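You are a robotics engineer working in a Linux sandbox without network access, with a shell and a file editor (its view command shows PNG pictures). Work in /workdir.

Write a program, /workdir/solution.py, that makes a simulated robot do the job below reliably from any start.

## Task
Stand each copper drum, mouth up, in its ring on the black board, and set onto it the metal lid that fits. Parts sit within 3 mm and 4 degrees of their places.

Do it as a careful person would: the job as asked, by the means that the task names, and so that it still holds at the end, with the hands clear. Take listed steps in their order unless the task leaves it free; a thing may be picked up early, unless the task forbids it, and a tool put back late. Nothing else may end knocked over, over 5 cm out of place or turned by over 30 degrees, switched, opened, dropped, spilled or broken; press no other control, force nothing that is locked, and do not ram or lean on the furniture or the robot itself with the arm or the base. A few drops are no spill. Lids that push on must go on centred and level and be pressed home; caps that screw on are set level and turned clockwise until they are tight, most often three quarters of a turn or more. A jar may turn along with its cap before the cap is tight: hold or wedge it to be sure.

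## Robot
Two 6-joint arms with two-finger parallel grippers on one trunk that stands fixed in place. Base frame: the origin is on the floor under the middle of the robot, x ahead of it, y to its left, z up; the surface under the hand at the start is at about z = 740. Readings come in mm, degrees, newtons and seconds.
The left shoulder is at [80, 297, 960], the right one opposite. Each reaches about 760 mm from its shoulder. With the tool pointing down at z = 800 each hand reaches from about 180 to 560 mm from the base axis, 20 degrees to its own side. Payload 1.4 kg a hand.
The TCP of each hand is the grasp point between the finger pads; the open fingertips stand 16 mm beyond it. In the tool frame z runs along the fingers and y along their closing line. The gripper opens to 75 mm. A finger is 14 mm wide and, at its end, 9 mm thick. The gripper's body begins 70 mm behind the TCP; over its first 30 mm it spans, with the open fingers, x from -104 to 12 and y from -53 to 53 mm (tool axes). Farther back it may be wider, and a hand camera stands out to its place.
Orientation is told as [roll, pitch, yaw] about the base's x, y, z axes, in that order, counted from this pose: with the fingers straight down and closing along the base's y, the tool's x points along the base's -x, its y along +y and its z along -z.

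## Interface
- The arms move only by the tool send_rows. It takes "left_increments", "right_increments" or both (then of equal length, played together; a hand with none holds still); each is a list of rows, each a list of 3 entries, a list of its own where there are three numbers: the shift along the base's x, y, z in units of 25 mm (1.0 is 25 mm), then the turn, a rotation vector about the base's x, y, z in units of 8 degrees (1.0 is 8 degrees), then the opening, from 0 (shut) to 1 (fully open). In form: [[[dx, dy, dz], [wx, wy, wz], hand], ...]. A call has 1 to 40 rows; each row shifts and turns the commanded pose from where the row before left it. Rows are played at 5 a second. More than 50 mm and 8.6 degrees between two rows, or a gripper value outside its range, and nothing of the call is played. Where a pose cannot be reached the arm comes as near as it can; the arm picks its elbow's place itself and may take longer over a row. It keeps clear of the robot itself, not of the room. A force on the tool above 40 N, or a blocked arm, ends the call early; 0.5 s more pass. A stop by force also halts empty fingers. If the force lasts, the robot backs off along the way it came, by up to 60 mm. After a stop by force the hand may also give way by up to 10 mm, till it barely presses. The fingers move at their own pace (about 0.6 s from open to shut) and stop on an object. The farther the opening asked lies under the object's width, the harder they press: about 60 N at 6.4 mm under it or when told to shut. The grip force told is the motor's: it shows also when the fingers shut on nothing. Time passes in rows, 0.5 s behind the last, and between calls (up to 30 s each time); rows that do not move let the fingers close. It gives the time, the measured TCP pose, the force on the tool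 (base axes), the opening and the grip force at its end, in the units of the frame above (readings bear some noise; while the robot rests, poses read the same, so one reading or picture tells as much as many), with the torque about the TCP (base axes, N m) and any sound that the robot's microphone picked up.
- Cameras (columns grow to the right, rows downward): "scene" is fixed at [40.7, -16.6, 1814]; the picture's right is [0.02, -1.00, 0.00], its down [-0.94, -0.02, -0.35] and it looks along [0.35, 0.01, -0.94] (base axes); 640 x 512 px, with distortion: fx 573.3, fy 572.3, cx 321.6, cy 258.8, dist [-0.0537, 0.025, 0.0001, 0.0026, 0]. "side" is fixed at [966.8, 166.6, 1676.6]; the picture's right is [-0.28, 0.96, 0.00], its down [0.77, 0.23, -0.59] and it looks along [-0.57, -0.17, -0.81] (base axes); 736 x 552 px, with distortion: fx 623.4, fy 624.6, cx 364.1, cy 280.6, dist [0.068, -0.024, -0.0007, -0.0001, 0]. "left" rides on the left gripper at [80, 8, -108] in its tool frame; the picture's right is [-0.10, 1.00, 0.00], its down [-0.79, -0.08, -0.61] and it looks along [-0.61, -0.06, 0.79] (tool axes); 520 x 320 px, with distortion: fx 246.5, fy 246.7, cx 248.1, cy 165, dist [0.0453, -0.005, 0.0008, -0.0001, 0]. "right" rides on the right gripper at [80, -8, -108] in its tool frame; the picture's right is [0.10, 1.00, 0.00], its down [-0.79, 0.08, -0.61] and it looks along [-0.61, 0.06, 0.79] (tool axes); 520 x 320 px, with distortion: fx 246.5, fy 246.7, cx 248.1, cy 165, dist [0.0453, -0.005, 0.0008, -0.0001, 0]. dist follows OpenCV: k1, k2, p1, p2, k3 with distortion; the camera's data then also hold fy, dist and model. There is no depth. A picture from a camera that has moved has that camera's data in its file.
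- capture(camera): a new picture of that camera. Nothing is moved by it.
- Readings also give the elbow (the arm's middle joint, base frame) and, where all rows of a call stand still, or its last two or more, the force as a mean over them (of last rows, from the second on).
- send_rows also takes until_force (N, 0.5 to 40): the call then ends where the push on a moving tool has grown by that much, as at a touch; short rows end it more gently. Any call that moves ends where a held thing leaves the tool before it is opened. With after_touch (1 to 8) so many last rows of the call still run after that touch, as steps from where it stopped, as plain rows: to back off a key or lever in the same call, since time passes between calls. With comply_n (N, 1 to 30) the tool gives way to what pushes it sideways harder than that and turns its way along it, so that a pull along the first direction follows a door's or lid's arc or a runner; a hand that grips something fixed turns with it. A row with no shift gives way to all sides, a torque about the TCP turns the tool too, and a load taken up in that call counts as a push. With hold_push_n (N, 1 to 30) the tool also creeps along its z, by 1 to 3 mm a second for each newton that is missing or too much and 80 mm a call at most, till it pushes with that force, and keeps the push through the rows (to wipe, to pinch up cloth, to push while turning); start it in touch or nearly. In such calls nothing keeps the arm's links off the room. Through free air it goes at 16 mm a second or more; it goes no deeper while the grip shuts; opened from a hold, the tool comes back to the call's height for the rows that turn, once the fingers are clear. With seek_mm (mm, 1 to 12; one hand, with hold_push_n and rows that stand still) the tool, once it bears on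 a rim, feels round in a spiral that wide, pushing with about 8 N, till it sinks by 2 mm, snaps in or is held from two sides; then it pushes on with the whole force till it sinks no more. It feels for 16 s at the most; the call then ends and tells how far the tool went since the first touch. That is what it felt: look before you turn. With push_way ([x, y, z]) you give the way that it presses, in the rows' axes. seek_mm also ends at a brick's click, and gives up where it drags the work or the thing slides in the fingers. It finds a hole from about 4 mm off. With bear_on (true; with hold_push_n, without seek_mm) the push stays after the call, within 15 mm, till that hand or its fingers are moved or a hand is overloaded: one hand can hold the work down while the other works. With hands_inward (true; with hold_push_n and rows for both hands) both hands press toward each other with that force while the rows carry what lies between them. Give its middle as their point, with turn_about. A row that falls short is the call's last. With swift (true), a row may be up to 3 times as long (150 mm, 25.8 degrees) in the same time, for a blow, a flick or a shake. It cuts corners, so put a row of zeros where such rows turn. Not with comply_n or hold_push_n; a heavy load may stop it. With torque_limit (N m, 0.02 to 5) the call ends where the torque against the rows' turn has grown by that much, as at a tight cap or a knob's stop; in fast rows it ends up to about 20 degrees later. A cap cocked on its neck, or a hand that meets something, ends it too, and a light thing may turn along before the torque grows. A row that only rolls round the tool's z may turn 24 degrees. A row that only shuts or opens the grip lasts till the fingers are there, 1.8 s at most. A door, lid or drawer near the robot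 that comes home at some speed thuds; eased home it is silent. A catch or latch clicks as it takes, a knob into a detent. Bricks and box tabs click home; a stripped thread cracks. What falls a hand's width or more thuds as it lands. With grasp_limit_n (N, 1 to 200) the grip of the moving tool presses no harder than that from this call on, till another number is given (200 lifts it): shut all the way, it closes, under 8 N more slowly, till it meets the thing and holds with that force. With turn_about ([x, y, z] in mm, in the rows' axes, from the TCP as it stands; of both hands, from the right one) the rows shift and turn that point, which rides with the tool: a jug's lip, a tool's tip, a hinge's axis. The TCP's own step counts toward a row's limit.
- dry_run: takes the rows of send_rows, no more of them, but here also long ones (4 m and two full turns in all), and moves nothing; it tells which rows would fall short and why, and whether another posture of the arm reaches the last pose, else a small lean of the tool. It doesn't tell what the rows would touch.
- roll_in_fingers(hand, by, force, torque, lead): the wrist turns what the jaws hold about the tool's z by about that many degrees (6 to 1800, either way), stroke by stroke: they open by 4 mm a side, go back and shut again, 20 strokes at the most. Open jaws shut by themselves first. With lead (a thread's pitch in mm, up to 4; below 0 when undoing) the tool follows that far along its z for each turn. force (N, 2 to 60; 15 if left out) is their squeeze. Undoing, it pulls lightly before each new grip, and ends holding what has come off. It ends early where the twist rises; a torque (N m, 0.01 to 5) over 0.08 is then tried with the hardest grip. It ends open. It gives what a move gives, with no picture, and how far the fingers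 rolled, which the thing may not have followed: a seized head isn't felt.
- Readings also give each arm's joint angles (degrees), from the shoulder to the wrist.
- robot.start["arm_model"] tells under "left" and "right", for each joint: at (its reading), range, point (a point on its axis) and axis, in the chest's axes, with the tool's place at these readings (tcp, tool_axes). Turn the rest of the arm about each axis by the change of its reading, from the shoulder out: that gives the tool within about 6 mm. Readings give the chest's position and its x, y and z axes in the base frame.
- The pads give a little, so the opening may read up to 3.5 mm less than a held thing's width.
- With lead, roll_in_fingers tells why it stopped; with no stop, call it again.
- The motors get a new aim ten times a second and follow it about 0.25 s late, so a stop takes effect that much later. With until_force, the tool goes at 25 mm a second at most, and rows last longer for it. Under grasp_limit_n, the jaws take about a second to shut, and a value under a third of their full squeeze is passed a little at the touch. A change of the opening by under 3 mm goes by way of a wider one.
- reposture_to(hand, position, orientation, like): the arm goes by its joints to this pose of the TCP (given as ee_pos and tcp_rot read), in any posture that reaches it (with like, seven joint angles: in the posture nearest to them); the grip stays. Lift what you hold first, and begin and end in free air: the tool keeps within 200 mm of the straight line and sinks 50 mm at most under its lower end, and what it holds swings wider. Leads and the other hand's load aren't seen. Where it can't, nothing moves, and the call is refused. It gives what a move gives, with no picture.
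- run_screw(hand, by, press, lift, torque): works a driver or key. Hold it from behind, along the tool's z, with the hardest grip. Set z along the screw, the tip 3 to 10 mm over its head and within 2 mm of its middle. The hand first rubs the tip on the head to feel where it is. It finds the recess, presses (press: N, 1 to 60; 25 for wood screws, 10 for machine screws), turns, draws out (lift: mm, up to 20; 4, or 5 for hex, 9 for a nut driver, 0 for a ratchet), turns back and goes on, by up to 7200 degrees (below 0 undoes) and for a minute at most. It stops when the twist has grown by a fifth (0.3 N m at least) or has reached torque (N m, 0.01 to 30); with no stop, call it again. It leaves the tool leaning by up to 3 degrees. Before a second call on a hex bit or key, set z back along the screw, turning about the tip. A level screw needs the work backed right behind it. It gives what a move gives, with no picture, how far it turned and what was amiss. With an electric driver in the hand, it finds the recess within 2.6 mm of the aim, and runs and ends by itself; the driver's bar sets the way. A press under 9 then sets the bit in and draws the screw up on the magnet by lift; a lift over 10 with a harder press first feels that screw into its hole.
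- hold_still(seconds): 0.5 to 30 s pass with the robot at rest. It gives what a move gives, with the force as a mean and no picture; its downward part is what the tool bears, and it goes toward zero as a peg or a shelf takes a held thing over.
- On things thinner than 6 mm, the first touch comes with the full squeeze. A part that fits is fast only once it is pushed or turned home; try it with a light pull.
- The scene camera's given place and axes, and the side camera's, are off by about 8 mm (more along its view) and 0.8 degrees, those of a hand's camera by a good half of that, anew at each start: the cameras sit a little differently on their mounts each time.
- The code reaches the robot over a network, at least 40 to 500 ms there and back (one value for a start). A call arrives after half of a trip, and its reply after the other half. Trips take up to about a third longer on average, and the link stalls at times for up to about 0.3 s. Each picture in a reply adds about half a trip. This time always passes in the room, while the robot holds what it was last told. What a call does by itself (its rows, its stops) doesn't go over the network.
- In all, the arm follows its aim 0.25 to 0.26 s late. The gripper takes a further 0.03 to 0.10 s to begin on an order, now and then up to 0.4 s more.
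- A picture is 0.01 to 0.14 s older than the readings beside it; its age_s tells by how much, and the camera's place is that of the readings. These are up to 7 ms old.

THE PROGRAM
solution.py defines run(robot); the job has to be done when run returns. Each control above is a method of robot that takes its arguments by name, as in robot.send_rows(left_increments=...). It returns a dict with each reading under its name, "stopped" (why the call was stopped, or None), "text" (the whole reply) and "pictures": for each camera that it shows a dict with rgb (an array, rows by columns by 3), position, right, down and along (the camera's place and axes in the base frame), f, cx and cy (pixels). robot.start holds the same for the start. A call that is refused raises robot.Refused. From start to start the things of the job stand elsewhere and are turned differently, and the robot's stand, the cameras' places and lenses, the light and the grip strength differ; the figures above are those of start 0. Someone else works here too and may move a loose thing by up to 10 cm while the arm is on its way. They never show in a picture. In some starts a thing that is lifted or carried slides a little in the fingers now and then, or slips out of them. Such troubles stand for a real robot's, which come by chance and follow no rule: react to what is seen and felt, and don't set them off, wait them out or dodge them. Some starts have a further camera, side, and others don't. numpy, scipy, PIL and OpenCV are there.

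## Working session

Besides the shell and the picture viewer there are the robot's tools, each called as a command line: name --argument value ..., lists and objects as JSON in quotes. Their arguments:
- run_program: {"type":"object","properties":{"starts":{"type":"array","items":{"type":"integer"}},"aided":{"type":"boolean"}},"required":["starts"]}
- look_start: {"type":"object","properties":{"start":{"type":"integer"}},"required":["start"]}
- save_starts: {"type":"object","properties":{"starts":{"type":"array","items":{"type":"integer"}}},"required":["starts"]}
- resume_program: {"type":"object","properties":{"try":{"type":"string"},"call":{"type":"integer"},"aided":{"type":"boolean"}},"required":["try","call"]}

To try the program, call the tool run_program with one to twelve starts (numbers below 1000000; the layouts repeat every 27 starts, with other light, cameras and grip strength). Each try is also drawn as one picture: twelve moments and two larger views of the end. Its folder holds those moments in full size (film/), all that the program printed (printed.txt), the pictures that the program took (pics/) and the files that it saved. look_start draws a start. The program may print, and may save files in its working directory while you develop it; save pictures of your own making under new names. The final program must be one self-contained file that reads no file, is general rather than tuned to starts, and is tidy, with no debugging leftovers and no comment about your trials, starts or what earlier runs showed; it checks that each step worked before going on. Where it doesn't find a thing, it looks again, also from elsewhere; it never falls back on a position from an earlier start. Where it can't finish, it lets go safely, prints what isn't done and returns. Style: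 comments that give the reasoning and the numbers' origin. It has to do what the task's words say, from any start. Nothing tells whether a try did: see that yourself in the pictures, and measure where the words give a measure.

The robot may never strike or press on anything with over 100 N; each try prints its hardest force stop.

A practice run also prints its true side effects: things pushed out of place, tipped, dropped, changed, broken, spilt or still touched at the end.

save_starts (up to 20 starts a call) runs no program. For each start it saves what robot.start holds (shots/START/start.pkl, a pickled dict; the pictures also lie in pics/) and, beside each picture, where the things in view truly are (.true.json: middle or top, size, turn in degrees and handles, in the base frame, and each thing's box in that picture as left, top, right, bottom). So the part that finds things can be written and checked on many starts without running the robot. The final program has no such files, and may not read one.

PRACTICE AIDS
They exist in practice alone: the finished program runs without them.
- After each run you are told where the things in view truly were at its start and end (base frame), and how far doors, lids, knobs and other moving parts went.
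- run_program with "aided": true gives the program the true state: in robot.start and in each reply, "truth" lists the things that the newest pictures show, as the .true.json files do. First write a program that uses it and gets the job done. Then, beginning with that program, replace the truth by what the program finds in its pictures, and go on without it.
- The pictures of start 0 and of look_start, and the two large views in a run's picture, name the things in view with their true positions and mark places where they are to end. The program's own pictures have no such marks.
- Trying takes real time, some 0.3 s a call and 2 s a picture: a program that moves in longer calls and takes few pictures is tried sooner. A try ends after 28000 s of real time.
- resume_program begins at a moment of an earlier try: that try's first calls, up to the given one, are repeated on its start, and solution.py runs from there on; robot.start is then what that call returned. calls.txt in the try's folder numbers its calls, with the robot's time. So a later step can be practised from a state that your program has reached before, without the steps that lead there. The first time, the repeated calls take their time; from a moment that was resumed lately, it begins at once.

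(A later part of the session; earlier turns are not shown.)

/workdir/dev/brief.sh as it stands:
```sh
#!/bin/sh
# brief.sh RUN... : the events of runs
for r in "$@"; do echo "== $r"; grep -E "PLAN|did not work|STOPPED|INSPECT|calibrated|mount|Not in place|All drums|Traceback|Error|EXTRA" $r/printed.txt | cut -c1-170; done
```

```bash
cd /workdir && cat src/e_job.py
```

```text
# ---------------------------------------------------------------- choosing grasps

GRIP_DEPTH = 4.0                                 # of the TCP under a drum's rim: deeper, the fingers' broad backs meet it
WALL_OPENING, KNOB_OPENING = 40.0, 56.0          # 12 mm or more of play at either side of a wall or a knob
APPROACH = 60.0                                  # a part is first looked at from this far back along the fingers
LEANS = (0, 8, -8, 14, -14, 20, -20, 25, 30, 35, 40, 45, 50)    # of the fingers, about their closing line
EASY_LEANS = LEANS[:7]                           # leaning more, the camera sees too little of the seat
PLINTH_FRONT, PLINTH_HALF_WIDTH = 195.0, 420.0   # the plate that carries the arms, with 25 mm to spare


@dataclass
class Plan:
    arm: Arm
    grasp: np.ndarray                            # the tool's pose in the part's frame
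    pick_yaw: float                              # how the part's frame is turned when taken ...
    put_yaw: float                               # ... and when set down; the parts are round, so any will do
    end: np.ndarray                              # where it is set down
    cost: float


def spun(frame, yaw):
    """The pose of a round thing, turned about its own axis to this yaw."""
    return pose(frame[:3, 3], swing(UP, frame[:3, 2]) @ turn(np.asarray(yaw, float)[..., None] * UP))


def backed(tool, distance):
    return tool @ pose((0, 0, -distance))


def working_opening(part):
    return WALL_OPENING if part.is_drum else KNOB_OPENING


def grasps(part, leans):
    """Tool poses in the part's frame, with their leans. The fingers close level, across the wall or the knob."""
    if not part.is_drum:
        return [(pose((0, 0, KNOB_MIDDLE), turn([0, -lean, 0]) @ TOOL_DOWN), lean) for lean in leans]
    # A finger is wider on the side away from the camera; its width lies centred on the curved wall.
    return [(pose((0.22 * lean - 8.5, side * (part.radius - WALL_INSET), part.height - GRIP_DEPTH),
                  turn([0, -lean, 0]) @ TOOL_DOWN), lean) for lean in leans if lean >= 0 for side in (-1, 1)]


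def crowding(tools, opening, tubes):
    """The cost of having a hand at these poses among other things; infinite where it would touch one."""
    fingers = [(x, side * (opening / 2 + thickness), z) for side in (-1, 1)
               for x, thickness, z in ((0, 9, 16), (7, 9, 0), (-24, 9, 3), (7, 14, -30), (-38, 14, -10), (7, 24, -55))]
    body = grid([-104, -46, 12], [-53, 0, 53], [-70])
    camera = grid([65, 105], [-28, 0, 28], [-88, -128])         # a box round the camera's stated place
    points = carry_points(tools, np.vstack([fingers, body, camera]))
    room = points[..., 2] - TABLE_Z
    for tube in tubes:
        room = np.minimum(room, tube.clearance(points))
    on_plinth = (points[..., 0] < PLINTH_FRONT) & (np.abs(points[..., 1]) < PLINTH_HALF_WIDTH) & (points[..., 2] < 930)
    room = np.where(on_plinth, 0, room).min(-1)
    return np.where(room > 2.0, np.maximum(0, 16.0 - room) ** 2 / 8.0, np.inf)


def awkwardness(arm, part, tools, tubes):
    """The cost of taking or leaving a part with the tool at these poses, with the way in and the lift."""
    cost = crowding(tools, working_opening(part), tubes) + arm.strain(tools)
    cost += 0.25 * (arm.strain(shifted(tools, 40.0 * UP)) + arm.strain(backed(tools, APPROACH)))
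    for tried_arm, tried in part.tried:                         # what did not work is not simply repeated
        cost += 10.0 * (tried_arm is arm) * (np.linalg.norm(difference(tools, tried), axis=-1) < 25.0)
    return cost


def plan_move(scene, part, start, end, leans, to_seat):
    """The easiest way to take a part from one pose to another in one grasp, or None."""
    options = grasps(part, leans)
    frames, yaws = np.array([grasp for grasp, _ in options]), np.arange(-180, 180, 10.0)
    tubes, best = scene.obstacles(part), None
    lean_cost = np.array([lean ** 2 / 40.0 for _, lean in options])
    for arm in scene.arms:
        taking, leaving = (awkwardness(arm, part, spun(place, yaws)[None] @ frames[:, None], tubes)
                           + (((yaws - arm.chain.bearing(place[:3, 3]) + 180) % 360 - 180) / 70.0) ** 2
                           for place in (start, end))
        if to_seat:
            # The camera sees widest to its sides: turned square to the board, it sees the other rings.
            leaving += (np.maximum(0, np.abs(yaws) - 10) / 12.0) ** 2
        total = taking.min(1) + leaving.min(1) + lean_cost
        index = total.argmin()
        if np.isfinite(total[index]) and (best is None or total[index] < best.cost):
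            best = Plan(arm, frames[index], yaws[taking[index].argmin()], yaws[leaving[index].argmin()], end, total[index])
    return best


def free_spots(scene, part):
    """Spots beyond or beside the board, well within the arms' reach, where the part has 15 mm of room."""
    spots = grid(np.arange(320, 570, 15), np.arange(-560, 460, 15), [TABLE_Z])
    return spots[(scene.room(spots, part) > part.radius + 15.0) & (spots[:, 0] > scene.board[0, 3])]


def plan_relay(scene, part, seat):
    """For a part that no one grasp brings home: a move to a free spot from which it can be seated, or None."""
    spots = pose(free_spots(scene, part))
    far = [np.linalg.norm(spots[:, :2, 3] - min((arm.chain.foot for arm in scene.arms),
                                                key=lambda foot: np.linalg.norm(place[:2, 3] - foot)), axis=1)
           for place in (seat, part.pose)]
    # An upright hand reaches about 440 mm from its shoulder with ease, a leaning one 560.
    rim = part.radius if part.is_drum else 0.0
    awkward = np.maximum(0, far[0] - rim - 440) + 0.5 * np.maximum(0, far[1] - 560) + 0.1 * apart(spots, part.pose)
    tried = [part.pose]
    for spot in spots[np.argsort(awkward)]:
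        if len(tried) < 10 and all(apart(spot, other) > 45.0 for other in tried):
            tried.append(spot)
            plan = (plan_move(scene, part, spot, seat, EASY_LEANS, True)
                    and plan_move(scene, part, part.pose, spot, LEANS, False))
            if plan:
                return plan
    return None


# ---------------------------------------------------------------- the job

PATIENCE = 10                                    # attempts at one part before it is left


class Job:
    def __init__(self, robot):
        self.robot = robot
        self.arms = [Arm(robot, side) for side in ("left", "right")]
        self.scene = Scene(robot, self.arms)
        self.held = None                         # (arm, part, the part's pose in the tool's frame)

    def pick(self, part, plan):
        """From the approach, steer the fingers round the part by sight, shut them and lift it a little."""
        arm, start, back = plan.arm, spun(part.pose, plan.pick_yaw), APPROACH
        slack = CLOSE_UP if part.pose[2, 3] < TABLE_Z + 1.0 else IN_HAND
        for looks in range(8):
            match = self.scene.see(arm.look(), part, start, slack)
            note("  see", part.name, round(match.score, 2), round(match.share, 2), match.count, difference(match.pose, start))
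            if match.share < 0.55:
                part.mirages.append(part.pose)
                part.pose = None
                raise Trouble(f"the {part.name} is not where it was seen")
            steady = looks > 0 and apart(match.pose, start) < 4.0
            start = spun(match.pose, plan.pick_yaw)
            grasp = start @ plan.grasp
            miss = (inverse(grasp) @ arm.tool)[:3, 3]
            note("  miss", miss)
            if np.abs(miss).max() < 2.0 + 0.3 * looks:
                break
            if not np.isfinite(awkwardness(arm, part, grasp, self.scene.obstacles(part))):
                part.pose = shifted(part.pose, (start - part.pose)[:3, 3] * [1, 1, 0])
                raise Trouble(f"the {part.name} stands where this grasp does not fit")
            # 28 mm back, the fingertips are still over the part. They go on only when two looks agree.
            back = 0.0 if steady or back == 0.0 else 28.0
            arm.opening = working_opening(part)
            arm.settle(backed(grasp, back), within=2.0)
        else:
            raise Trouble(f"the hand does not get into place at the {part.name}")
        self.held = (arm, part, inverse(arm.tool) @ start)
        arm.grip(0.0)
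        note("  shut", arm.width)
        arm.load = (part.weight, carry_points(self.held[2], 0.4 * part.height * UP[None])[0])
        if not self.gripping():
            raise Trouble(f"the fingers shut on nothing at the {part.name}")
        arm.move(arm.within_reach(shifted(arm.tool, 30.0 * UP)), 10.0)
        self.check_hold(arm.look())

    def gripping(self):
        """Shut on nothing, the jaws read under 0.3 mm; on a drum's wall 2.7 or more, on a knob about 31."""
        arm, part, _ = self.held
        return arm.load is not None and arm.width > (1.2 if part.is_drum else KNOB_RADIUS / 2)

    def check_hold(self, view):
        """Measure the held part anew and return its pose; it may have slid in the fingers, or out of them."""
        arm, part, in_hand = self.held
        match = self.scene.see(view, part, arm.tool @ in_hand, IN_HAND)
        note("  held", round(match.score, 2), round(match.share, 2), match.count, arm.width, difference(match.pose, arm.tool @ in_hand), "tcp in part", (inverse(match.pose) @ arm.tool)[:3, 3])
        if match.share < 0.5 or not self.gripping():
            raise Trouble(f"the {part.name} is not to be seen in the hand")
        self.held = (arm, part, inverse(arm.tool) @ match.pose)
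        return match.pose

    def carry(self, end, hover):
        """Bring the held part to `hover` over a pose, passing 25 mm over whatever stands near its way."""
        arm, part, in_hand = self.held
        goal = arm.within_reach(shifted(end, hover * UP) @ inverse(in_hand))
        track = arm.chain.forward(arm.route(goal, False) + arm.zero) @ in_hand
        tops = [tube.frame[2, 3] + tube.top for tube in self.scene.tubes(part)
                if apart(track, tube.frame).min() < tube.outer + part.radius + 30.0]
        above_underside = (arm.tool - arm.tool @ in_hand)[2, 3]
        arm.travel(goal, max(tops + [TABLE_Z + BOARD_HEIGHT]) + 25.0 + above_underside, 30.0)

    def tool_for(self, held, seat, height):
        """The tool pose that holds the part square over the seat, at a height."""
        wanted = pose(seat[:3, 3] + height * seat[:3, 2], swing(held[:3, 2], seat[:3, 2]) @ held[:3, :3])
        return wanted @ inverse(held) @ self.held[0].tool

    def lower(self):
        """Let the held part down until something bears it: the soft arm then stays 6 mm short, pressing some 5 N."""
        arm = self.held[0]
        goal = arm.tool
        while arm.tool[2, 3] < goal[2, 3] + 6.0 and goal[2, 3] > TABLE_Z + 20.0:
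            goal = shifted(goal, -4.0 * UP)
            arm.move(goal, 4.0, free=False)

    def let_go(self, opening):
        arm = self.held[0]
        arm.relax()
        arm.grip(opening)
        self.held = None
        arm.move(arm.within_reach(backed(arm.tool, 40.0)), 10.0)

    def put_down(self, spot):
        """Set the held part on the table."""
        arm, part, _ = self.held
        self.carry(spot, 25.0)
        arm.settle(self.tool_for(self.check_hold(arm.look()), spot, 3.0), 8.0, within=3.0, free=False)
        self.lower()
        part.pose = pose(spot[:3, 3])
        self.let_go(working_opening(part))

    def seat_part(self, plan):
        """Line the held part up over its seat, lower it, and let go once it is seen to be home and centred."""
        arm, part, _ = self.held
        seat, board = self.scene.seat(part), self.scene.board
        # A ring is a funnel that opens 4 mm wider than the wall; a lid's plug has about half that play.
        depth, hover, play = (RING_TOP - RING_FLOOR, 24.0, 2.0) if part.is_drum else (PLUG_HEIGHT, 11.0, 1.0)
        self.carry(spun(plan.end, plan.put_yaw), hover + 22.0)
        height = hover
        for looks in range(16):
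            view = arm.look()
            held = self.check_hold(view)
            board = self.scene.see_board(view, board, part, held)
            offset = (inverse(board @ seat) @ held)[:3, 3]
            aside, tilt = np.hypot(*offset[:2]), angle_between(held[:3, 2], board[:3, 2])
            note("  OFFSET", offset, round(tilt, 1), "height", height)
            leeway = 0.12 * looks                # the arm's friction sets a limit to how well it can do
            centred = aside < 1.0 + leeway
            if height < 0 and offset[2] < 2.0 and centred:
                break
            if offset[2] < depth - 2.0:
                ready, waiting = centred, 3.0
            else:
                ready, waiting = aside < play + leeway and tilt < 2.0 + leeway and offset[2] < hover + 6.0, hover
            if ready:
                height = -3.0 - 3.0 * leeway     # under the seat, so that the soft arm presses lightly
                arm.move(self.tool_for(held, board @ seat, height), 5.0, free=False)
            else:
                height = waiting
                arm.settle(self.tool_for(held, board @ seat, height), 8.0, 0.8 * play, free=height == hover)
        else:
            raise Trouble(f"the {part.name} does not go home")
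        part.pose = self.scene.board @ inverse(board) @ held
        self.let_go(18.0 if part.is_drum else 44.0)             # 6 mm a side: the next drum is close
        self.scene.inspect(arm, part, board)

    def transfer(self, part):
        """One attempt to bring a part to its seat, or to a spot from which that can be done."""
        seat = self.scene.board @ self.scene.seat(part)
        plan = plan_move(self.scene, part, part.pose, seat, EASY_LEANS, True) or plan_relay(self.scene, part, seat)
        if plan is None:
            raise Trouble(f"no hand reaches the {part.name}")
        arm, grasp = plan.arm, spun(part.pose, plan.pick_yaw) @ plan.grasp
        note("PLAN", part.name, arm.side, part.pose[:3, 3], plan.grasp[:3, 3], "lean", round(np.degrees(np.arcsin(plan.grasp[0, 2]))), plan.pick_yaw, plan.put_yaw, round(plan.cost, 1), plan.end[:3, 3], plan.end is seat)
        part.tried.append((arm, grasp))
        arm.travel(backed(grasp, APPROACH), CLEAR_HEIGHT)
        if np.linalg.norm(part.pose[:3, 3] - seat[:3, 3]) < 10.0:           # it may have fallen right into its place
            self.scene.inspect(arm, part, self.scene.board)
            if part.seated:
                return
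        self.pick(part, plan)
        if plan.end is seat:
            self.seat_part(plan)
        else:
            self.put_down(spun(plan.end, plan.put_yaw))

    def free_hand(self):
        """After a trouble: set down on the table what the hand still holds, and open it."""
        arm, part, in_hand = self.held
        if self.gripping():
            held = arm.tool @ in_hand
            spots = pose(free_spots(self.scene, part), swing(held[:3, 2], UP) @ held[:3, :3])
            cost = awkwardness(arm, part, spots @ inverse(in_hand), self.scene.obstacles(part)) + 0.1 * apart(spots, held)
            if np.isfinite(cost).any() and self.attempt(self.put_down, spots[cost.argmin()]):
                return
        if self.held and self.gripping():
            self.attempt(self.lower)
        part.pose = None
        if self.held:
            self.let_go(working_opening(part))

    def attempt(self, step, *arguments):
        try:
            step(*arguments)
            return True
        except (Trouble, self.robot.Refused) as trouble:
            print(f"A step did not work: {trouble}.")
            return False

    def clear_away(self):
        """Leave both hands empty and parked, whatever went before."""
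        for _ in range(3):
            if self.held:
                self.attempt(self.free_hand)
        for arm in self.arms:
            if not any(self.attempt(park, arm) for _ in range(3)):
                raise Trouble(f"the {arm.side} arm does not get clear")

    def next_part(self):
        """The drums, then their lids; but first whatever has landed on top of other things."""
        waiting = [part for part in self.scene.parts
                   if not part.seated and part.pose is not None and part.attempts < PATIENCE
                   and (part.is_drum or self.scene.drums[part.size].seated)]
        return max(waiting, key=lambda part: max(part.pose[2, 3], TABLE_Z + 3.0), default=None)

    def work(self):
        self.clear_away()
        self.scene.get_bearings()
        while True:
            self.scene.survey()
            part = self.next_part()
            if part is None:
                return
            part.attempts += 1
            self.attempt(self.transfer, part)
            self.clear_away()


def run(robot):
    job = Job(robot)
    if not job.attempt(job.work):
        job.attempt(job.clear_away)
    left = [part.name for part in job.scene.parts if not part.seated]
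    print("Not in place: " + ", ".join(left) + "." if left else "All drums stand in their rings with their lids on.")
```

```bash
cd /workdir && dev/brief.sh runs/010_* runs/011_*
```

```text
== runs/010_start1
[ 22 p  8] left mount [2.2 0.8 4.6] 1.0
[ 32 p 12] right mount [1.5 0.2 4.2] 1.0
[ 32 p 12] calibrated [ 376.7 -129.1   -1.     1.2    0.     0.2   -2.3    2.3    2.8   -1.    -0.1    0.     0.4    0.7    3.4] [0.6 0.8 0.7 0.5 0.4 0.3] 0.95 0.91
[ 33 p 13] PLAN small drum left [416.2 162.7 740. ] [-8.5 44.5 48. ] lean 0 -20.0 -10.0 0.2 [378.8  -4.5 748. ] True
[ 55 p 21]   INSPECT small drum 0.86 [-0.6 -1.1 -0.6] 0.1 at [378.8  -4.5 748. ]
[ 59 p 22] PLAN medium drum left [601.4 174.8 740. ] [-8.5 51.5 56. ] lean 0 90.0 40.0 11.3 [ 376.7 -129.1  748. ] True
[ 92 p 32]   INSPECT medium drum 0.92 [ 0.5  0.7 -0.9] 0.3 at [ 376.7 -129.1  748. ]
[ 96 p 33] PLAN large drum right [546.1 -43.5 740. ] [ -8.5 -59.5  64. ] lean 0 -60.0 10.0 1.8 [ 374.4 -267.7  748. ] True
[133 p 45]   INSPECT large drum 0.82 [-0.2  0.  -0.9] 0.2 at [ 374.4 -267.7  748. ]
[137 p 46] PLAN large lid right [ 576.4 -402.1  740. ] [ 0.  0. 41.] lean -8 -120.0 10.0 4.8 [ 374.3 -267.7  809. ] True
A step did not work: the large lid does not go home.
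[200 p 68] PLAN large lid right [ 372.7 -268.4  803.7] [ 0.  0. 41.] lean 0 10.0 10.0 0.0 [ 374.3 -267.7  809. ] True
[203 p 69]   INSPECT large lid 0.86 [-1.7  0.2  0.4] 1.8 at [ 374.3 -267.7  809. ]
[206 p 70] PLAN medium lid right [ 439.4 -518.5  740. ] [ 0.  0. 41.] lean 0 -30.0 10.0 0.1 [ 377.1 -128.7  801. ] True
[235 p 79]   INSPECT medium lid 0.92 [0.6 0.6 0.6] 0.1 at [ 377.1 -128.7  801. ]
[239 p 80] PLAN small lid right [ 524.4 -227.4  740. ] [ 0.  0. 41.] lean 0 60.0 10.0 1.0 [378.5  -5.1 793. ] True
[274 p 91]   INSPECT small lid 0.91 [-0.6  0.4  0.2] 0.3 at [378.5  -5.1 793. ]
All drums stand in their rings with their lids on.
== runs/010_start5
[ 22 p  8] left mount [-6.6 -0.2  5.7] 1.0
[ 32 p 12] right mount [ 1.4 -1.3 -5.3] 1.0
[ 32 p 12] calibrated [ 346.6 -233.3    0.2   -0.4    0.3   -0.2   -1.5   -0.3    1.7    0.2   -0.4   -0.1   -2.     1.2   -0.4] [0.5 0.4 0.4 0.3 0.3 0.3] 0.95 0.82
[ 33 p 13] PLAN small drum left [380.4 140.  740. ] [-8.5 44.5 48. ] lean 0 -30.0 0.0 0.6 [ 346.2 -108.7  748. ] True
[ 65 p 25]   INSPECT small drum 0.92 [-0.2 -1.  -0.7] 0.1 at [ 346.2 -108.7  748. ]
[ 69 p 26] PLAN medium drum left [589.4   6.4 740. ] [ -1.9 -51.5  56. ] lean 30 -60.0 -40.0 23.2 [425.  25. 740.] False
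[ 96 p 32] PLAN medium drum right [425.  25. 740.] [ -8.5 -51.5  56. ] lean 0 0.0 10.0 0.4 [ 346.6 -233.3  748. ] True
[120 p 40]   INSPECT medium drum 0.88 [ 0.7 -0.1 -0.7] 0.2 at [ 346.6 -233.3  748. ]
[124 p 41] PLAN large drum right [ 521.5 -170.7  740. ] [ -8.5 -59.5  64. ] lean 0 -20.0 -10.0 0.3 [ 347.1 -371.9  748. ] True
[169 p 58]   INSPECT large drum 0.76 [ 0.9 -0.5  0.1] 0.3 at [ 347.1 -371.9  748. ]
[174 p 60] PLAN large lid right [ 557.6 -521.1  740. ] [ 0.  0. 41.] lean 20 -20.0 -10.0 10.2 [ 347.6 -372.2  809. ] True
[203 p 69]   INSPECT large lid 0.78 [-0.5  0.3  1.7] 0.1 at [ 347.6 -372.2  809. ]
[207 p 70] PLAN medium lid right [ 419.2 -650.4  740. ] [ 0.  0. 41.] lean 0 -140.0 10.0 2.1 [ 347.  -233.4  801. ] True
[244 p 80]   INSPECT medium lid 0.92 [-0.5 -0.2  0.8] 0.1 at [ 347.  -233.4  801. ]
[248 p 81] PLAN small lid right [ 503.9 -321.4  740. ] [ 0.  0. 41.] lean 0 0.0 10.0 0.1 [ 346.1 -109.3  793. ] True
[282 p 91]   INSPECT small lid 0.91 [-1.  -0.4  0.3] 0.2 at [ 346.1 -109.3  793. ]
All drums stand in their rings with their lids on.
== runs/011_start2
[ 22 p  8] left mount [-1.3  3.3  3.4] 1.0
[ 32 p 12] right mount [-8.3  2.9 -6.4] 1.0
[ 32 p 12] calibrated [ 379.8 -128.    -0.6    0.8    0.1   -0.2   -2.2    1.6    1.7   -0.3   -0.2   -0.1   -1.2    0.4   -0. ] [0.7 0.5 0.4 0.4 0.4 0.4] 0.93 0.88
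[ 33 p 13] PLAN small drum left [411.9 159.2 740. ] [-8.5 44.5 48. ] lean 0 -20.0 -10.0 0.2 [381.2  -3.4 748. ] True
[ 54 p 21]   INSPECT small drum 0.84 [ 0.1 -0.  -0.6] 0.1 at [381.2  -3.4 748. ]
[ 58 p 22] PLAN medium drum left [657.4 110.1 740. ] [-0.8 51.5 56. ] lean 35 10.0 -30.0 32.3 [380. 130. 740.] False
A step did not work: the medium drum is not where it was seen.
[ 71 p 26] PLAN medium drum left [657.2 109.8 740. ] [ -0.8 -51.5  56. ] lean 35 -50.0 -40.0 32.4 [380. 130. 740.] False
[ 97 p 32] PLAN medium drum right [380. 130. 740.] [ -8.5 -51.5  56. ] lean 0 -40.0 10.0 2.2 [ 379.8 -128.   748. ] True
A step did not work: the medium drum is not where it was seen.
[104 p 34] PLAN medium drum left [451.  193.8 740. ] [-8.5 51.5 56. ] lean 0 -20.0 40.0 8.1 [ 379.8 -128.   748. ] True
A step did not work: the medium drum is not to be seen in the hand.
[117 p 38] STOPPED stopped in row 1 (left hand): the held thing left the tool; the commanded pose is now the measured one
[124 p 39] PLAN medium drum left [457.1 194.7 740. ] [-8.5 51.5 56. ] lean 0 10.0 40.0 8.3 [ 379.8 -128.   748. ] True
[162 p 52]   INSPECT medium drum 0.93 [ 0.9 -0.2 -0.6] 0.1 at [ 379.8 -128.   748. ]
[166 p 53] PLAN large drum right [548.5 -73.9 740. ] [ -8.5 -59.5  64. ] lean 0 -60.0 10.0 1.5 [ 378.3 -266.6  748. ] True
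[212 p 68]   INSPECT large drum 0.73 [ 1.2 -0.4 -0.2] 0.5 at [ 378.3 -266.6  748. ]
[216 p 69] PLAN large lid right [ 575.4 -396.6  740. ] [ 0.  0. 41.] lean -8 100.0 10.0 4.3 [ 379.  -266.9  809. ] True
[230 p 73] STOPPED stopped in row 1 (right hand): the held thing left the tool; the commanded pose is now the measured one
A step did not work: the right arm stopped in row 1 (right hand): the held thing left the tool; the commanded pose is now the measured one.
[237 p 74] PLAN large lid right [ 574.2 -393.6  740. ] [ 0.  0. 41.] lean -8 -120.0 10.0 4.2 [ 379.  -266.9  809. ] True
[295 p 93]   INSPECT large lid 0.92 [-0.9 -0.3  2.4] 0.7 at [ 379.  -266.9  809. ]
[299 p 94] PLAN medium lid right [ 417.9 -507.2  740. ] [ 0.  0. 41.] lean 0 -30.0 10.0 0.1 [ 380.3 -128.1  801. ] True
[310 p 98] STOPPED stopped in row 9 (right hand): the held thing left the tool; the commanded pose is now the measured one
A step did not work: the right arm stopped in row 9 (right hand): the held thing left the tool; the commanded pose is now the measured one.
[316 p 99] PLAN medium lid right [ 424.7 -499.   740. ] [ 0.  0. 41.] lean 0 0.0 10.0 0.2 [ 380.3 -128.1  801. ] True
[351 p110]   INSPECT medium lid 0.93 [-0.2 -0.4  1.2] 0.5 at [ 380.3 -128.1  801. ]
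[355 p111] PLAN small lid right [ 535.6 -215.9  740. ] [ 0.  0. 41.] lean 8 10.0 10.0 1.8 [381.2  -3.4 793. ] True
[388 p121]   INSPECT small lid 0.92 [0.4 0.7 0.6] 0.3 at [381.2  -3.4 793. ]
All drums stand in their rings with their lids on.
== runs/011_start3
[ 22 p  8] left mount [ 4.1  1.9 -9.5] 1.0
[ 32 p 12] right mount [ 2.4 -1.8 -0.2] 1.0
[ 32 p 12] calibrated [363.4  13.7  -0.5   1.1  -0.4   1.1   0.3   1.5   2.2  -0.4   0.3   0.7   2.4  -0.1  -1. ] [0.3 0.5 0.4 0.7 0.3 0.3] 0.94 0.91
[ 33 p 13] PLAN small drum left [386.5 361.2 740. ] [ -8.5 -44.5  48. ] lean 0 10.0 -10.0 0.1 [364.5 138.2 748. ] True
[ 73 p 29]   INSPECT small drum 0.9 [ 1.5 -1.5 -0.7] 0.1 at [364.5 138.2 748. ]
[ 77 p 30] PLAN medium drum left [530.4 216.3 740. ] [ -8.5 -51.5  56. ] lean 0 -50.0 -10.0 0.6 [363.4  13.7 748. ] True
[112 p 40]   INSPECT medium drum 0.89 [ 1.2  0.  -0.1] 0.3 at [363.4  13.7 748. ]
[116 p 41] PLAN large drum left [554.7  90.1 740. ] [-8.5 59.5 64. ] lean 0 60.0 40.0 9.5 [ 362.2 -124.9  748. ] True
[150 p 52]   INSPECT large drum 0.82 [-0.7 -0.3 -0.9] 0.4 at [ 362.2 -124.9  748. ]
[154 p 53] PLAN large lid right [ 545.4 -342.1  740. ] [ 0.  0. 41.] lean 0 80.0 10.0 1.6 [ 361.7 -125.1  809. ] True
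A step did not work: the large lid is not where it was seen.
[161 p 55] PLAN large lid right [ 555.1 -292.6  740. ] [ 0.  0. 41.] lean 0 -90.0 10.0 1.9 [ 361.7 -125.1  809. ] True
A step did not work: the large lid does not go home.
[228 p 77] PLAN large lid right [ 440. -290.  740.] [ 0.  0. 41.] lean 0 0.0 10.0 0.1 [ 361.7 -125.1  809. ] True
[255 p 86]   INSPECT large lid 0.92 [-0.8  0.6  2. ] 0.2 at [ 361.7 -125.1  809. ]
[259 p 87] PLAN medium lid right [ 333.9 -372.   740. ] [ 0.  0. 41.] lean 0 -10.0 10.0 0.4 [364.1  13.7 801. ] True
[292 p 97]   INSPECT medium lid 0.92 [0.8 0.7 1.1] 0.0 at [364.1  13.7 801. ]
[296 p 98] PLAN small lid right [546.3 -97.9 740. ] [ 0.  0. 41.] lean 20 40.0 30.0 14.5 [365.4 137.4 793. ] True
[333 p108]   INSPECT small lid 0.87 [ 0.4 -0.4  0.6] 0.7 at [365.4 137.4 793. ]
All drums stand in their rings with their lids on.
== runs/011_start4
[ 22 p  8] left mount [5.1 1.8 0.9] 1.0
[ 32 p 12] right mount [-4.5 -0.5 -2.1] 0.99
[ 32 p 12] calibrated [ 371.4 -196.7    0.1   -0.3    0.2    0.2    0.9    0.2    1.9   -0.8   -0.4    0.4    0.1   -0.8    2. ] [0.6 0.6 0.4 0.3 0.5 0.4] 0.95 0.81
[ 33 p 13] PLAN small drum left [367.8 171.8 740. ] [-8.5 44.5 48. ] lean 0 -20.0 -10.0 0.3 [371.1 -72.1 748. ] True
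[ 54 p 21]   INSPECT small drum 0.86 [ 0.7 -0.7 -0.7] 0.1 at [371.1 -72.1 748. ]
[ 58 p 22] PLAN medium drum left [563.9  94.3 740. ] [-8.5 51.5 56. ] lean 0 70.0 -40.0 1.8 [380.  70. 740.] False
[ 93 p 30] PLAN medium drum right [380.  70. 740.] [ -8.5 -51.5  56. ] lean 0 0.0 10.0 0.5 [ 371.4 -196.7  748. ] True
[120 p 38]   INSPECT medium drum 0.86 [ 1.3 -0.4 -0.5] 0.2 at [ 371.4 -196.7  748. ]
[124 p 39] PLAN large drum right [ 540.8 -136.2  740. ] [ -8.5 -59.5  64. ] lean 0 -30.0 -10.0 0.6 [ 371.7 -335.3  748. ] True
[171 p 56]   INSPECT large drum 0.7 [ 0.4 -0.7 -0.4] 0.2 at [ 371.7 -335.3  748. ]
[175 p 57] PLAN large lid right [ 523.4 -490.4  740. ] [ 0.  0. 41.] lean 0 -120.0 -10.0 2.0 [ 372.  -335.8  809. ] True
A step did not work: the large lid does not go home.
[244 p 79] PLAN large lid right [ 373.1 -335.8  807.4] [ 0.  0. 41.] lean 0 -10.0 -10.0 0.0 [ 372.  -335.8  809. ] True
[246 p 80]   INSPECT large lid 0.93 [ 0.7 -0.1  2.4] 0.1 at [ 372.  -335.8  809. ]
[249 p 81] PLAN medium lid right [ 341.1 -467.   740. ] [ 0.  0. 41.] lean 0 -30.0 10.0 0.0 [ 372.2 -196.9  801. ] True
[276 p 90]   INSPECT medium lid 0.93 [-0.6 -0.5  0.7] 0.2 at [ 372.2 -196.9  801. ]
[280 p 91] PLAN small lid right [ 528.4 -282.7  740. ] [ 0.  0. 41.] lean 0 -50.0 10.0 0.8 [371.6 -72.5 793. ] True
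[308 p 99]   INSPECT small lid 0.92 [0.1 0.3 0.5] 0.2 at [371.6 -72.5 793. ]
All drums stand in their rings with their lids on.
== runs/011_start6
[ 22 p  8] left mount [ 3.  -3.6 -6.6] 1.0
[ 32 p 12] right mount [0.5 0.2 2. ] 1.0
[ 32 p 12] calibrated [ 291.  -202.1   -0.7    0.3    0.3    0.7    0.8   -0.8    5.    -0.5    0.     0.3    2.7    2.2   -0.1] [0.6 0.7 0.7 0.5 0.6 0.4] 0.95 0.95
[ 33 p 13] PLAN small drum right [315.   51.1 740. ] [ -8.5 -44.5  48. ] lean 0 50.0 30.0 2.8 [292.6 -77.5 748. ] True
[ 56 p 21]   INSPECT small drum 0.77 [ 2.   0.2 -0.9] 0.4 at [292.6 -77.5 748. ]
[ 60 p 22] PLAN medium drum right [486.2 -36.2 740. ] [-8.5 51.5 56. ] lean 0 80.0 -40.0 7.5 [ 291.  -202.1  748. ] True
[ 82 p 30]   INSPECT medium drum 0.88 [ 0.2 -1.3  0.2] 0.6 at [ 291.  -202.1  748. ]
[ 86 p 31] PLAN large drum right [ 460.  -148.9  740. ] [ -8.5 -59.5  64. ] lean 0 20.0 30.0 3.1 [ 289.3 -340.7  748. ] True
[129 p 46]   INSPECT large drum 0.65 [ 1.5  1.5 -1. ] 0.4 at [ 289.3 -340.7  748. ]
[133 p 47] PLAN large lid right [ 555.4 -461.8  740. ] [ 0.  0. 41.] lean -8 90.0 -10.0 4.2 [ 290.2 -339.8  809. ] True
[160 p 56]   INSPECT large lid 0.92 [-0.6  0.5  2.3] 0.9 at [ 290.2 -339.8  809. ]
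[164 p 57] PLAN medium lid right [ 311.6 -511.1  740. ] [ 0.  0. 41.] lean 0 -40.0 10.0 0.0 [ 291.1 -202.8  801. ] True
[202 p 69]   INSPECT medium lid 0.92 [-0.2  0.1  1.8] 0.4 at [ 291.1 -202.8  801. ]
[206 p 70] PLAN small lid right [ 461.5 -304.4  740. ] [ 0.  0. 41.] lean -8 0.0 10.0 1.8 [293.8 -77.4 793. ] True
[230 p 78]   INSPECT small lid 0.91 [-0.9 -0.1  1.1] 0.6 at [293.8 -77.4 793. ]
All drums stand in their rings with their lids on.
== runs/011_start7
[ 22 p  8] left mount [0.9 0.8 6.4] 1.0
[ 32 p 12] right mount [ 2.8 -5.8  0.6] 1.0
[ 32 p 12] calibrated [ 340.1 -226.1    0.5    0.4    0.3   -0.3    0.1    3.1   -4.9    0.2   -0.4    0.2   -1.    -1.1   -0.2] [0.7 0.6 0.5 0.5 0.3 0.4] 0.94 0.9
[ 33 p 13] PLAN small drum left [374.4 115.3 740. ] [-8.5 44.5 48. ] lean 0 -30.0 -10.0 0.4 [ 339.  -101.5  748. ] True
[ 58 p 21]   INSPECT small drum 0.86 [-0.4 -0.4 -0.6] 0.3 at [ 339.  -101.5  748. ]
[ 62 p 22] PLAN medium drum left [603.3  17.1 740. ] [-0.8 51.5 56. ] lean 35 -10.0 -40.0 30.7 [410.  40. 740.] False
A step did not work: the medium drum is not where it was seen.
[ 74 p 26] PLAN medium drum left [603.1  16.8 740. ] [ -0.8 -51.5  56. ] lean 35 -40.0 -40.0 30.7 [410.  40. 740.] False
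[ 98 p 32] PLAN medium drum right [410.  40. 740.] [ -8.5 -51.5  56. ] lean 0 10.0 10.0 0.3 [ 340.1 -226.1  748. ] True
[123 p 40]   INSPECT medium drum 0.87 [-0.6 -0.3 -0.9] 0.2 at [ 340.1 -226.1  748. ]
[127 p 41] PLAN large drum right [ 522.4 -155.6  740. ] [ -8.5 -59.5  64. ] lean 0 -20.0 -10.0 0.3 [ 341.3 -364.7  748. ] True
[150 p 49]   INSPECT large drum 0.82 [-0.6  1.2 -0.6] 0.5 at [ 341.3 -364.7  748. ]
[154 p 50] PLAN large lid right [ 577.6 -531.6  740. ] [ 0.  0. 41.] lean 25 -20.0 -20.0 15.9 [ 455. -515.  740.] False
[181 p 56] PLAN large lid right [ 455. -515.  740.] [ 0.  0. 41.] lean 0 -30.0 -10.0 0.0 [ 340.9 -364.   809. ] True
[208 p 65]   INSPECT large lid 0.83 [-0.2  0.4  2.9] 0.6 at [ 340.9 -364.   809. ]
[212 p 66] PLAN large lid right [ 340.7 -363.6  811.9] [ 0.  0. 41.] lean 0 -10.0 -10.0 0.0 [ 340.9 -364.   809. ] True
[214 p 67]   INSPECT large lid 0.8 [0.  0.6 3. ] 0.9 at [ 340.9 -364.   809. ]
[259 p 85]   INSPECT large lid 0.82 [ 0.1 -0.4  3.3] 0.5 at [ 340.9 -364.   809. ]
[263 p 86] PLAN large lid right [ 341.  -364.4  812.3] [ 0.  0. 41.] lean 0 -40.0 20.0 1.1 [ 340.9 -364.   809. ] True
[265 p 87]   INSPECT large lid 0.81 [ 0.4 -0.1  2.3] 1.4 at [ 340.9 -364.   809. ]
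[268 p 88] PLAN medium lid right [ 364.3 -619.4  740. ] [ 0.  0. 41.] lean 0 -50.0 10.0 0.0 [ 339.7 -226.3  801. ] True
[295 p 97]   INSPECT medium lid 0.92 [-0.4  0.2  0.9] 0.4 at [ 339.7 -226.3  801. ]
[299 p 98] PLAN small lid right [ 462.8 -353.8  740. ] [ 0.  0. 41.] lean 0 -30.0 10.0 0.2 [ 338.7 -101.8  793. ] True
[324 p106]   INSPECT small lid 0.91 [-0.8 -0.1  0.6] 0.1 at [ 338.7 -101.8  793. ]
All drums stand in their rings with their lids on.
== runs/011_start8
[ 22 p  8] left mount [-3.3 -1.  -0.2] 1.0
[ 32 p 12] right mount [-7.5  0.5  9.2] 1.0
[ 32 p 12] calibrated [ 369.3 -128.3    0.2   -1.1   -0.     0.5    0.5   -3.5   -1.9   -0.4   -0.6    0.9    0.2    0.    -2.8] [0.7 0.5 0.3 0.3 0.4 0.4] 0.96 0.81
[ 33 p 13] PLAN small drum left [389.4 161.3 740. ] [ -8.5 -44.5  48. ] lean 0 -20.0 -10.0 0.2 [368.9  -3.7 748. ] True
[ 45 p 17] STOPPED stopped in row 10 (left hand): the held thing left the tool; the commanded pose is now the measured one
A step did not work: the left arm stopped in row 10 (left hand): the held thing left the tool; the commanded pose is now the measured one.
[ 53 p 19] PLAN small drum right [ 505.1 -285.9  737.2] [ -8.5 -44.5  48. ] lean 0 -40.0 10.0 23.8 [368.9  -3.7 748. ] True
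A step did not work: the small drum is not where it was seen.
[ 61 p 22] PLAN small drum right [ 505.1 -285.8  737.5] [ -8.5 -44.5  48. ] lean 0 -40.0 10.0 33.8 [368.9  -3.7 748. ] True
A step did not work: the small drum is not where it was seen.
[ 69 p 25] PLAN small drum right [368.2  -4.2 748.8] [ -8.5 -44.5  48. ] lean 0 40.0 10.0 0.2 [368.9  -3.7 748. ] True
[ 72 p 26]   INSPECT small drum 0.87 [-0.1  0.7 -0.9] 0.2 at [368.9  -3.7 748. ]
[ 76 p 27] PLAN medium drum left [532.5  76.6 740. ] [-8.5 51.5 56. ] lean 0 40.0 40.0 9.2 [ 369.3 -128.3  748. ] True
[117 p 42]   INSPECT medium drum 0.86 [ 1.8 -0.3 -0.2] 0.3 at [ 369.3 -128.3  748. ]
[121 p 43] PLAN large drum right [537.1 -72.2 740. ] [ -8.5 -59.5  64. ] lean 0 -50.0 10.0 1.2 [ 369.7 -266.9  748. ] True
[152 p 52]   INSPECT large drum 0.69 [ 0.3  0.4 -0. ] 0.4 at [ 369.7 -266.9  748. ]
[156 p 53] PLAN large lid right [ 613.5 -420.7  740. ] [ 0.  0. 41.] lean -20 110.0 -30.0 24.0 [ 369.8 -266.7  809. ] True
A step did not work: the large lid does not go home.
[228 p 75] PLAN large lid right [ 366.8 -266.6  807.5] [ 0.  0. 41.] lean 0 10.0 10.0 0.0 [ 369.8 -266.7  809. ] True
[230 p 76]   INSPECT large lid 0.89 [-3.1  0.5  0.3] 1.9 at [ 369.8 -266.7  809. ]
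A step did not work: the large lid does not go home.
[295 p 98] PLAN large lid right [ 370.9 -266.5  812.4] [ 0.  0. 41.] lean 0 -20.0 -20.0 1.0 [ 369.8 -266.7  809. ] True
[297 p 99]   INSPECT large lid 0.83 [1.4 0.2 6. ] 2.5 at [ 369.8 -266.7  809. ]
[340 p114]   INSPECT large lid 0.81 [-0.8 -0.8  2. ] 0.9 at [ 369.8 -266.7  809. ]
[344 p115] PLAN medium lid right [ 391.7 -448.6  740. ] [ 0.  0. 41.] lean 0 -20.0 10.0 0.1 [ 370.3 -128.5  801. ] True
[376 p124]   INSPECT medium lid 0.93 [-0.1  0.2  1.8] 0.3 at [ 370.3 -128.5  801. ]
[380 p125] PLAN small lid right [ 495.3 -280.3  740. ] [ 0.  0. 41.] lean 0 20.0 10.0 0.3 [368.8  -3.3 793. ] True
[404 p133]   INSPECT small lid 0.93 [-0.6  0.5  0.7] 0.4 at [368.8  -3.3 793. ]
All drums stand in their rings with their lids on.
```

```bash
cd /workdir && for r in runs/010_start1 runs/011_start3 runs/011_start4 runs/011_start8; do echo == $r; awk '/PLAN large lid/{f=1} /PLAN medium lid/{f=0} f' $r/printed.txt | grep -E "OFFSET|did not|PLAN|INSPECT" | cut -c1-110; done
```

```text
== runs/010_start1
[137 p 46] PLAN large lid right [ 576.4 -402.1  740. ] [ 0.  0. 41.] lean -8 -120.0 10.0 4.8 [ 374.3 -267.7  8
[153 p 51]   OFFSET [ 7.8 -0.3 35.8] 0.9 height 11.0
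[158 p 52]   OFFSET [ 1.1 -0.5 12.1] 0.1 height 11.0
[163 p 53]   OFFSET [ 0.5  0.9 11.1] 0.5 height 11.0
[165 p 54]   OFFSET [-0.5 -0.8  4.2] 0.2 height -3.72
[167 p 55]   OFFSET [-0.7 -0.8  4. ] 0.2 height -4.08
[169 p 56]   OFFSET [-0.8 -0.9  4.1] 0.4 height -4.44
[171 p 57]   OFFSET [-1.  -0.9  4. ] 0.3 height -4.8
[173 p 58]   OFFSET [-1.1 -1.   4. ] 0.2 height -5.16
[175 p 59]   OFFSET [-1.1 -1.   4.1] 0.3 height -5.52
[177 p 60]   OFFSET [-1.1 -1.   4. ] 0.4 height -5.88
[179 p 61]   OFFSET [-1.1 -1.   4. ] 0.4 height -6.24
[181 p 62]   OFFSET [-1.2 -1.1  3.9] 0.3 height -6.6
[183 p 63]   OFFSET [-1.2 -1.1  4. ] 0.3 height -6.96
[185 p 64]   OFFSET [-1.2 -1.   3.8] 0.3 height -7.32
[187 p 65]   OFFSET [-1.2 -1.1  3.9] 0.2 height -7.68
[189 p 66]   OFFSET [-1.2 -1.1  3.9] 0.2 height -8.04
A step did not work: the large lid does not go home.
[200 p 68] PLAN large lid right [ 372.7 -268.4  803.7] [ 0.  0. 41.] lean 0 10.0 10.0 0.0 [ 374.3 -267.7  809.
[203 p 69]   INSPECT large lid 0.86 [-1.7  0.2  0.4] 1.8 at [ 374.3 -267.7  809. ]
== runs/011_start3
[154 p 53] PLAN large lid right [ 545.4 -342.1  740. ] [ 0.  0. 41.] lean 0 80.0 10.0 1.6 [ 361.7 -125.1  809.
A step did not work: the large lid is not where it was seen.
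[161 p 55] PLAN large lid right [ 555.1 -292.6  740. ] [ 0.  0. 41.] lean 0 -90.0 10.0 1.9 [ 361.7 -125.1  809
[178 p 60]   OFFSET [ 3.8  0.2 37.5] 0.3 height 11.0
[181 p 61]   OFFSET [ 0.5  0.9 10. ] 0.3 height 11.0
[183 p 62]   OFFSET [1.3 1.9 9.2] 0.4 height -3.36
[188 p 63]   OFFSET [0.1 0.9 7.7] 0.1 height 11.0
[190 p 64]   OFFSET [-0.1  0.   2.9] 0.2 height -4.08
[192 p 65]   OFFSET [-0.2 -0.1  2.9] 0.2 height -4.44
[194 p 66]   OFFSET [-0.2  0.1  2.4] 0.2 height -4.8
[196 p 67]   OFFSET [-0.2 -0.   2.4] 0.3 height -5.16
[198 p 68]   OFFSET [-0.2  0.   2.1] 0.4 height -5.52
[200 p 69]   OFFSET [-0.3 -0.2  2.6] 0.5 height -5.88
[202 p 70]   OFFSET [-0.3 -0.   2.5] 0.4 height -6.24
[204 p 71]   OFFSET [-0.1  0.2  2.1] 0.4 height -6.6
[206 p 72]   OFFSET [-0.2  0.1  2.2] 0.5 height -6.96
[208 p 73]   OFFSET [-0.1  0.2  2.1] 0.4 height -7.32
[210 p 74]   OFFSET [-0.2  0.   2.4] 0.5 height -7.68
[212 p 75]   OFFSET [-0.2  0.2  2. ] 0.5 height -8.04
A step did not work: the large lid does not go home.
[228 p 77] PLAN large lid right [ 440. -290.  740.] [ 0.  0. 41.] lean 0 0.0 10.0 0.1 [ 361.7 -125.1  809. ] T
[243 p 82]   OFFSET [ 2.  -1.3 36.8] 0.1 height 11.0
[247 p 83]   OFFSET [0.2 1.  8.9] 0.2 height 11.0
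[249 p 84]   OFFSET [-0.8  0.8  2. ] 0.2 height -3.36
[251 p 85]   OFFSET [-0.9  0.8  1.9] 0.2 height -3.72
[255 p 86]   INSPECT large lid 0.92 [-0.8  0.6  2. ] 0.2 at [ 361.7 -125.1  809. ]
== runs/011_start4
[175 p 57] PLAN large lid right [ 523.4 -490.4  740. ] [ 0.  0. 41.] lean 0 -120.0 -10.0 2.0 [ 372.  -335.8  8
[188 p 62]   OFFSET [ 1.2  0.5 33.6] 0.9 height 11.0
[193 p 63]   OFFSET [-0.6  0.9 11.4] 0.2 height 11.0
[198 p 64]   OFFSET [ 1.8 -0.7 11.5] 0.4 height 11.0
[201 p 65]   OFFSET [ 0.5 -0.7 11.2] 0.2 height 11.0
[203 p 66]   OFFSET [ 3.2 -1.4  6.7] 3.0 height -4.08
[208 p 67]   OFFSET [ 0.8 -0.3  9.8] 0.4 height 11.0
[210 p 68]   OFFSET [ 3.4 -0.8  7.2] 2.3 height -4.8
[214 p 69]   OFFSET [ 1.1 -0.1 10.2] 0.2 height 11.0
[216 p 70]   OFFSET [ 3.3 -0.8  6.8] 2.7 height -5.52
[221 p 71]   OFFSET [ 2.6 -0.7 10.4] 0.6 height 11.0
[223 p 72]   OFFSET [-0.3 -0.4 11.2] 0.2 height 11.0
[225 p 73]   OFFSET [ 0.6 -0.4  2.6] 0.3 height -6.6
[227 p 74]   OFFSET [ 0.6 -0.3  2.3] 0.1 height -6.96
[229 p 75]   OFFSET [ 0.6 -0.3  2.3] 0.1 height -7.32
[231 p 76]   OFFSET [ 0.6 -0.3  2.5] 0.2 height -7.68
[233 p 77]   OFFSET [ 0.6 -0.2  2.2] 0.0 height -8.04
A step did not work: the large lid does not go home.
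[244 p 79] PLAN large lid right [ 373.1 -335.8  807.4] [ 0.  0. 41.] lean 0 -10.0 -10.0 0.0 [ 372.  -335.8  80
[246 p 80]   INSPECT large lid 0.93 [ 0.7 -0.1  2.4] 0.1 at [ 372.  -335.8  809. ]
== runs/011_start8
[156 p 53] PLAN large lid right [ 613.5 -420.7  740. ] [ 0.  0. 41.] lean -20 110.0 -30.0 24.0 [ 369.8 -266.7 
[172 p 58]   OFFSET [ 8.7 -2.6 34.7] 0.1 height 11.0
[177 p 59]   OFFSET [ 3.9 -0.4  7.4] 1.6 height 11.0
[180 p 60]   OFFSET [0.1 0.5 9.8] 0.1 height 11.0
[182 p 61]   OFFSET [-3.   0.8  4. ] 0.3 height -3.72
[185 p 62]   OFFSET [-2.6  0.6  3.6] 1.0 height 3.0
[188 p 63]   OFFSET [-2.4  0.1  4.3] 0.7 height 3.0
[191 p 64]   OFFSET [-2.5  0.1  4.4] 0.4 height 3.0
[194 p 65]   OFFSET [-2.4  0.1  4.3] 0.3 height 3.0
[197 p 66]   OFFSET [-2.3  0.3  3.9] 0.9 height 3.0
[200 p 67]   OFFSET [-2.4  0.2  4.7] 0.1 height 3.0
[203 p 68]   OFFSET [-2.4  0.2  4.5] 0.1 height 3.0
[206 p 69]   OFFSET [-2.3  0.1  4.5] 0.3 height 3.0
[208 p 70]   OFFSET [-3.  -0.1  3.8] 1.0 height -6.96
[211 p 71]   OFFSET [-2.6 -0.3  4.5] 0.2 height 3.0
[214 p 72]   OFFSET [-2.5 -0.3  3.9] 0.7 height 3.0
[216 p 73]   OFFSET [-2.8 -0.1  3.1] 1.2 height -8.04
A step did not work: the large lid does not go home.
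[228 p 75] PLAN large lid right [ 366.8 -266.6  807.5] [ 0.  0. 41.] lean 0 10.0 10.0 0.0 [ 369.8 -266.7  809.
[230 p 76]   INSPECT large lid 0.89 [-3.1  0.5  0.3] 1.9 at [ 369.8 -266.7  809. ]
[243 p 81]   OFFSET [ 2.5  1.4 34.2] 0.6 height 11.0
[248 p 82]   OFFSET [ 0.5 -1.6 12. ] 0.2 height 11.0
[251 p 83]   OFFSET [ 0.6  0.1 11.8] 0.3 height 11.0
[253 p 84]   OFFSET [2.2 0.4 7.8] 1.0 height -3.72
[258 p 85]   OFFSET [0.9 0.4 9.8] 0.3 height 11.0
[260 p 86]   OFFSET [2.7 0.6 8.1] 0.5 height -4.44
[263 p 87]   OFFSET [ 1.3 -0.6 10.1] 0.3 height 11.0
[265 p 88]   OFFSET [ 2.7 -0.4  8. ] 0.8 height -5.16
[270 p 89]   OFFSET [ 0.6 -0.2  7.1] 1.9 height 11.0
[272 p 90]   OFFSET [0.9 0.  7.7] 0.8 height -5.88
[274 p 91]   OFFSET [1.1 0.2 6.4] 2.5 height -6.24
[276 p 92]   OFFSET [1.1 0.1 6.6] 1.8 height -6.6
[278 p 93]   OFFSET [1.2 0.1 6.4] 2.2 height -6.96
[280 p 94]   OFFSET [1.2 0.1 6.1] 2.6 height -7.32
[282 p 95]   OFFSET [1.4 0.1 6.2] 2.7 height -7.68
[284 p 96]   OFFSET [ 1.6 -0.   6.5] 2.4 height -8.04
A step did not work: the large lid does not go home.
[295 p 98] PLAN large lid right [ 370.9 -266.5  812.4] [ 0.  0. 41.] lean 0 -20.0 -20.0 1.0 [ 369.8 -266.7  80
[297 p 99]   INSPECT large lid 0.83 [1.4 0.2 6. ] 2.5 at [ 369.8 -266.7  809. ]
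[307 p104]   OFFSET [ 3.   0.4 34.7] 0.2 height 11.0
[312 p105]   OFFSET [ 1.1 -2.  12. ] 0.2 height 11.0
[315 p106]   OFFSET [ 0.9 -1.  11.6] 0.4 height 11.0
[319 p107]   OFFSET [-0.  -0.1 10.5] 0.1 height 11.0
[321 p108]   OFFSET [2.5 0.4 7.6] 0.4 height -4.08
[324 p109]   OFFSET [ 0.5  0.1 10.1] 0.4 height 11.0
[326 p110]   OFFSET [2.6 0.4 7.6] 0.8 height -4.8
[331 p111]   OFFSET [ 1.9  0.4 11.2] 0.3 height 11.0
[334 p112]   OFFSET [ 0.2 -0.8 11.1] 0.3 height 11.0
[336 p113]   OFFSET [-0.7 -0.9  1.7] 0.2 height -5.88
[340 p114]   INSPECT large lid 0.81 [-0.8 -0.8  2. ] 0.9 at [ 369.8 -266.7  809. ]
```

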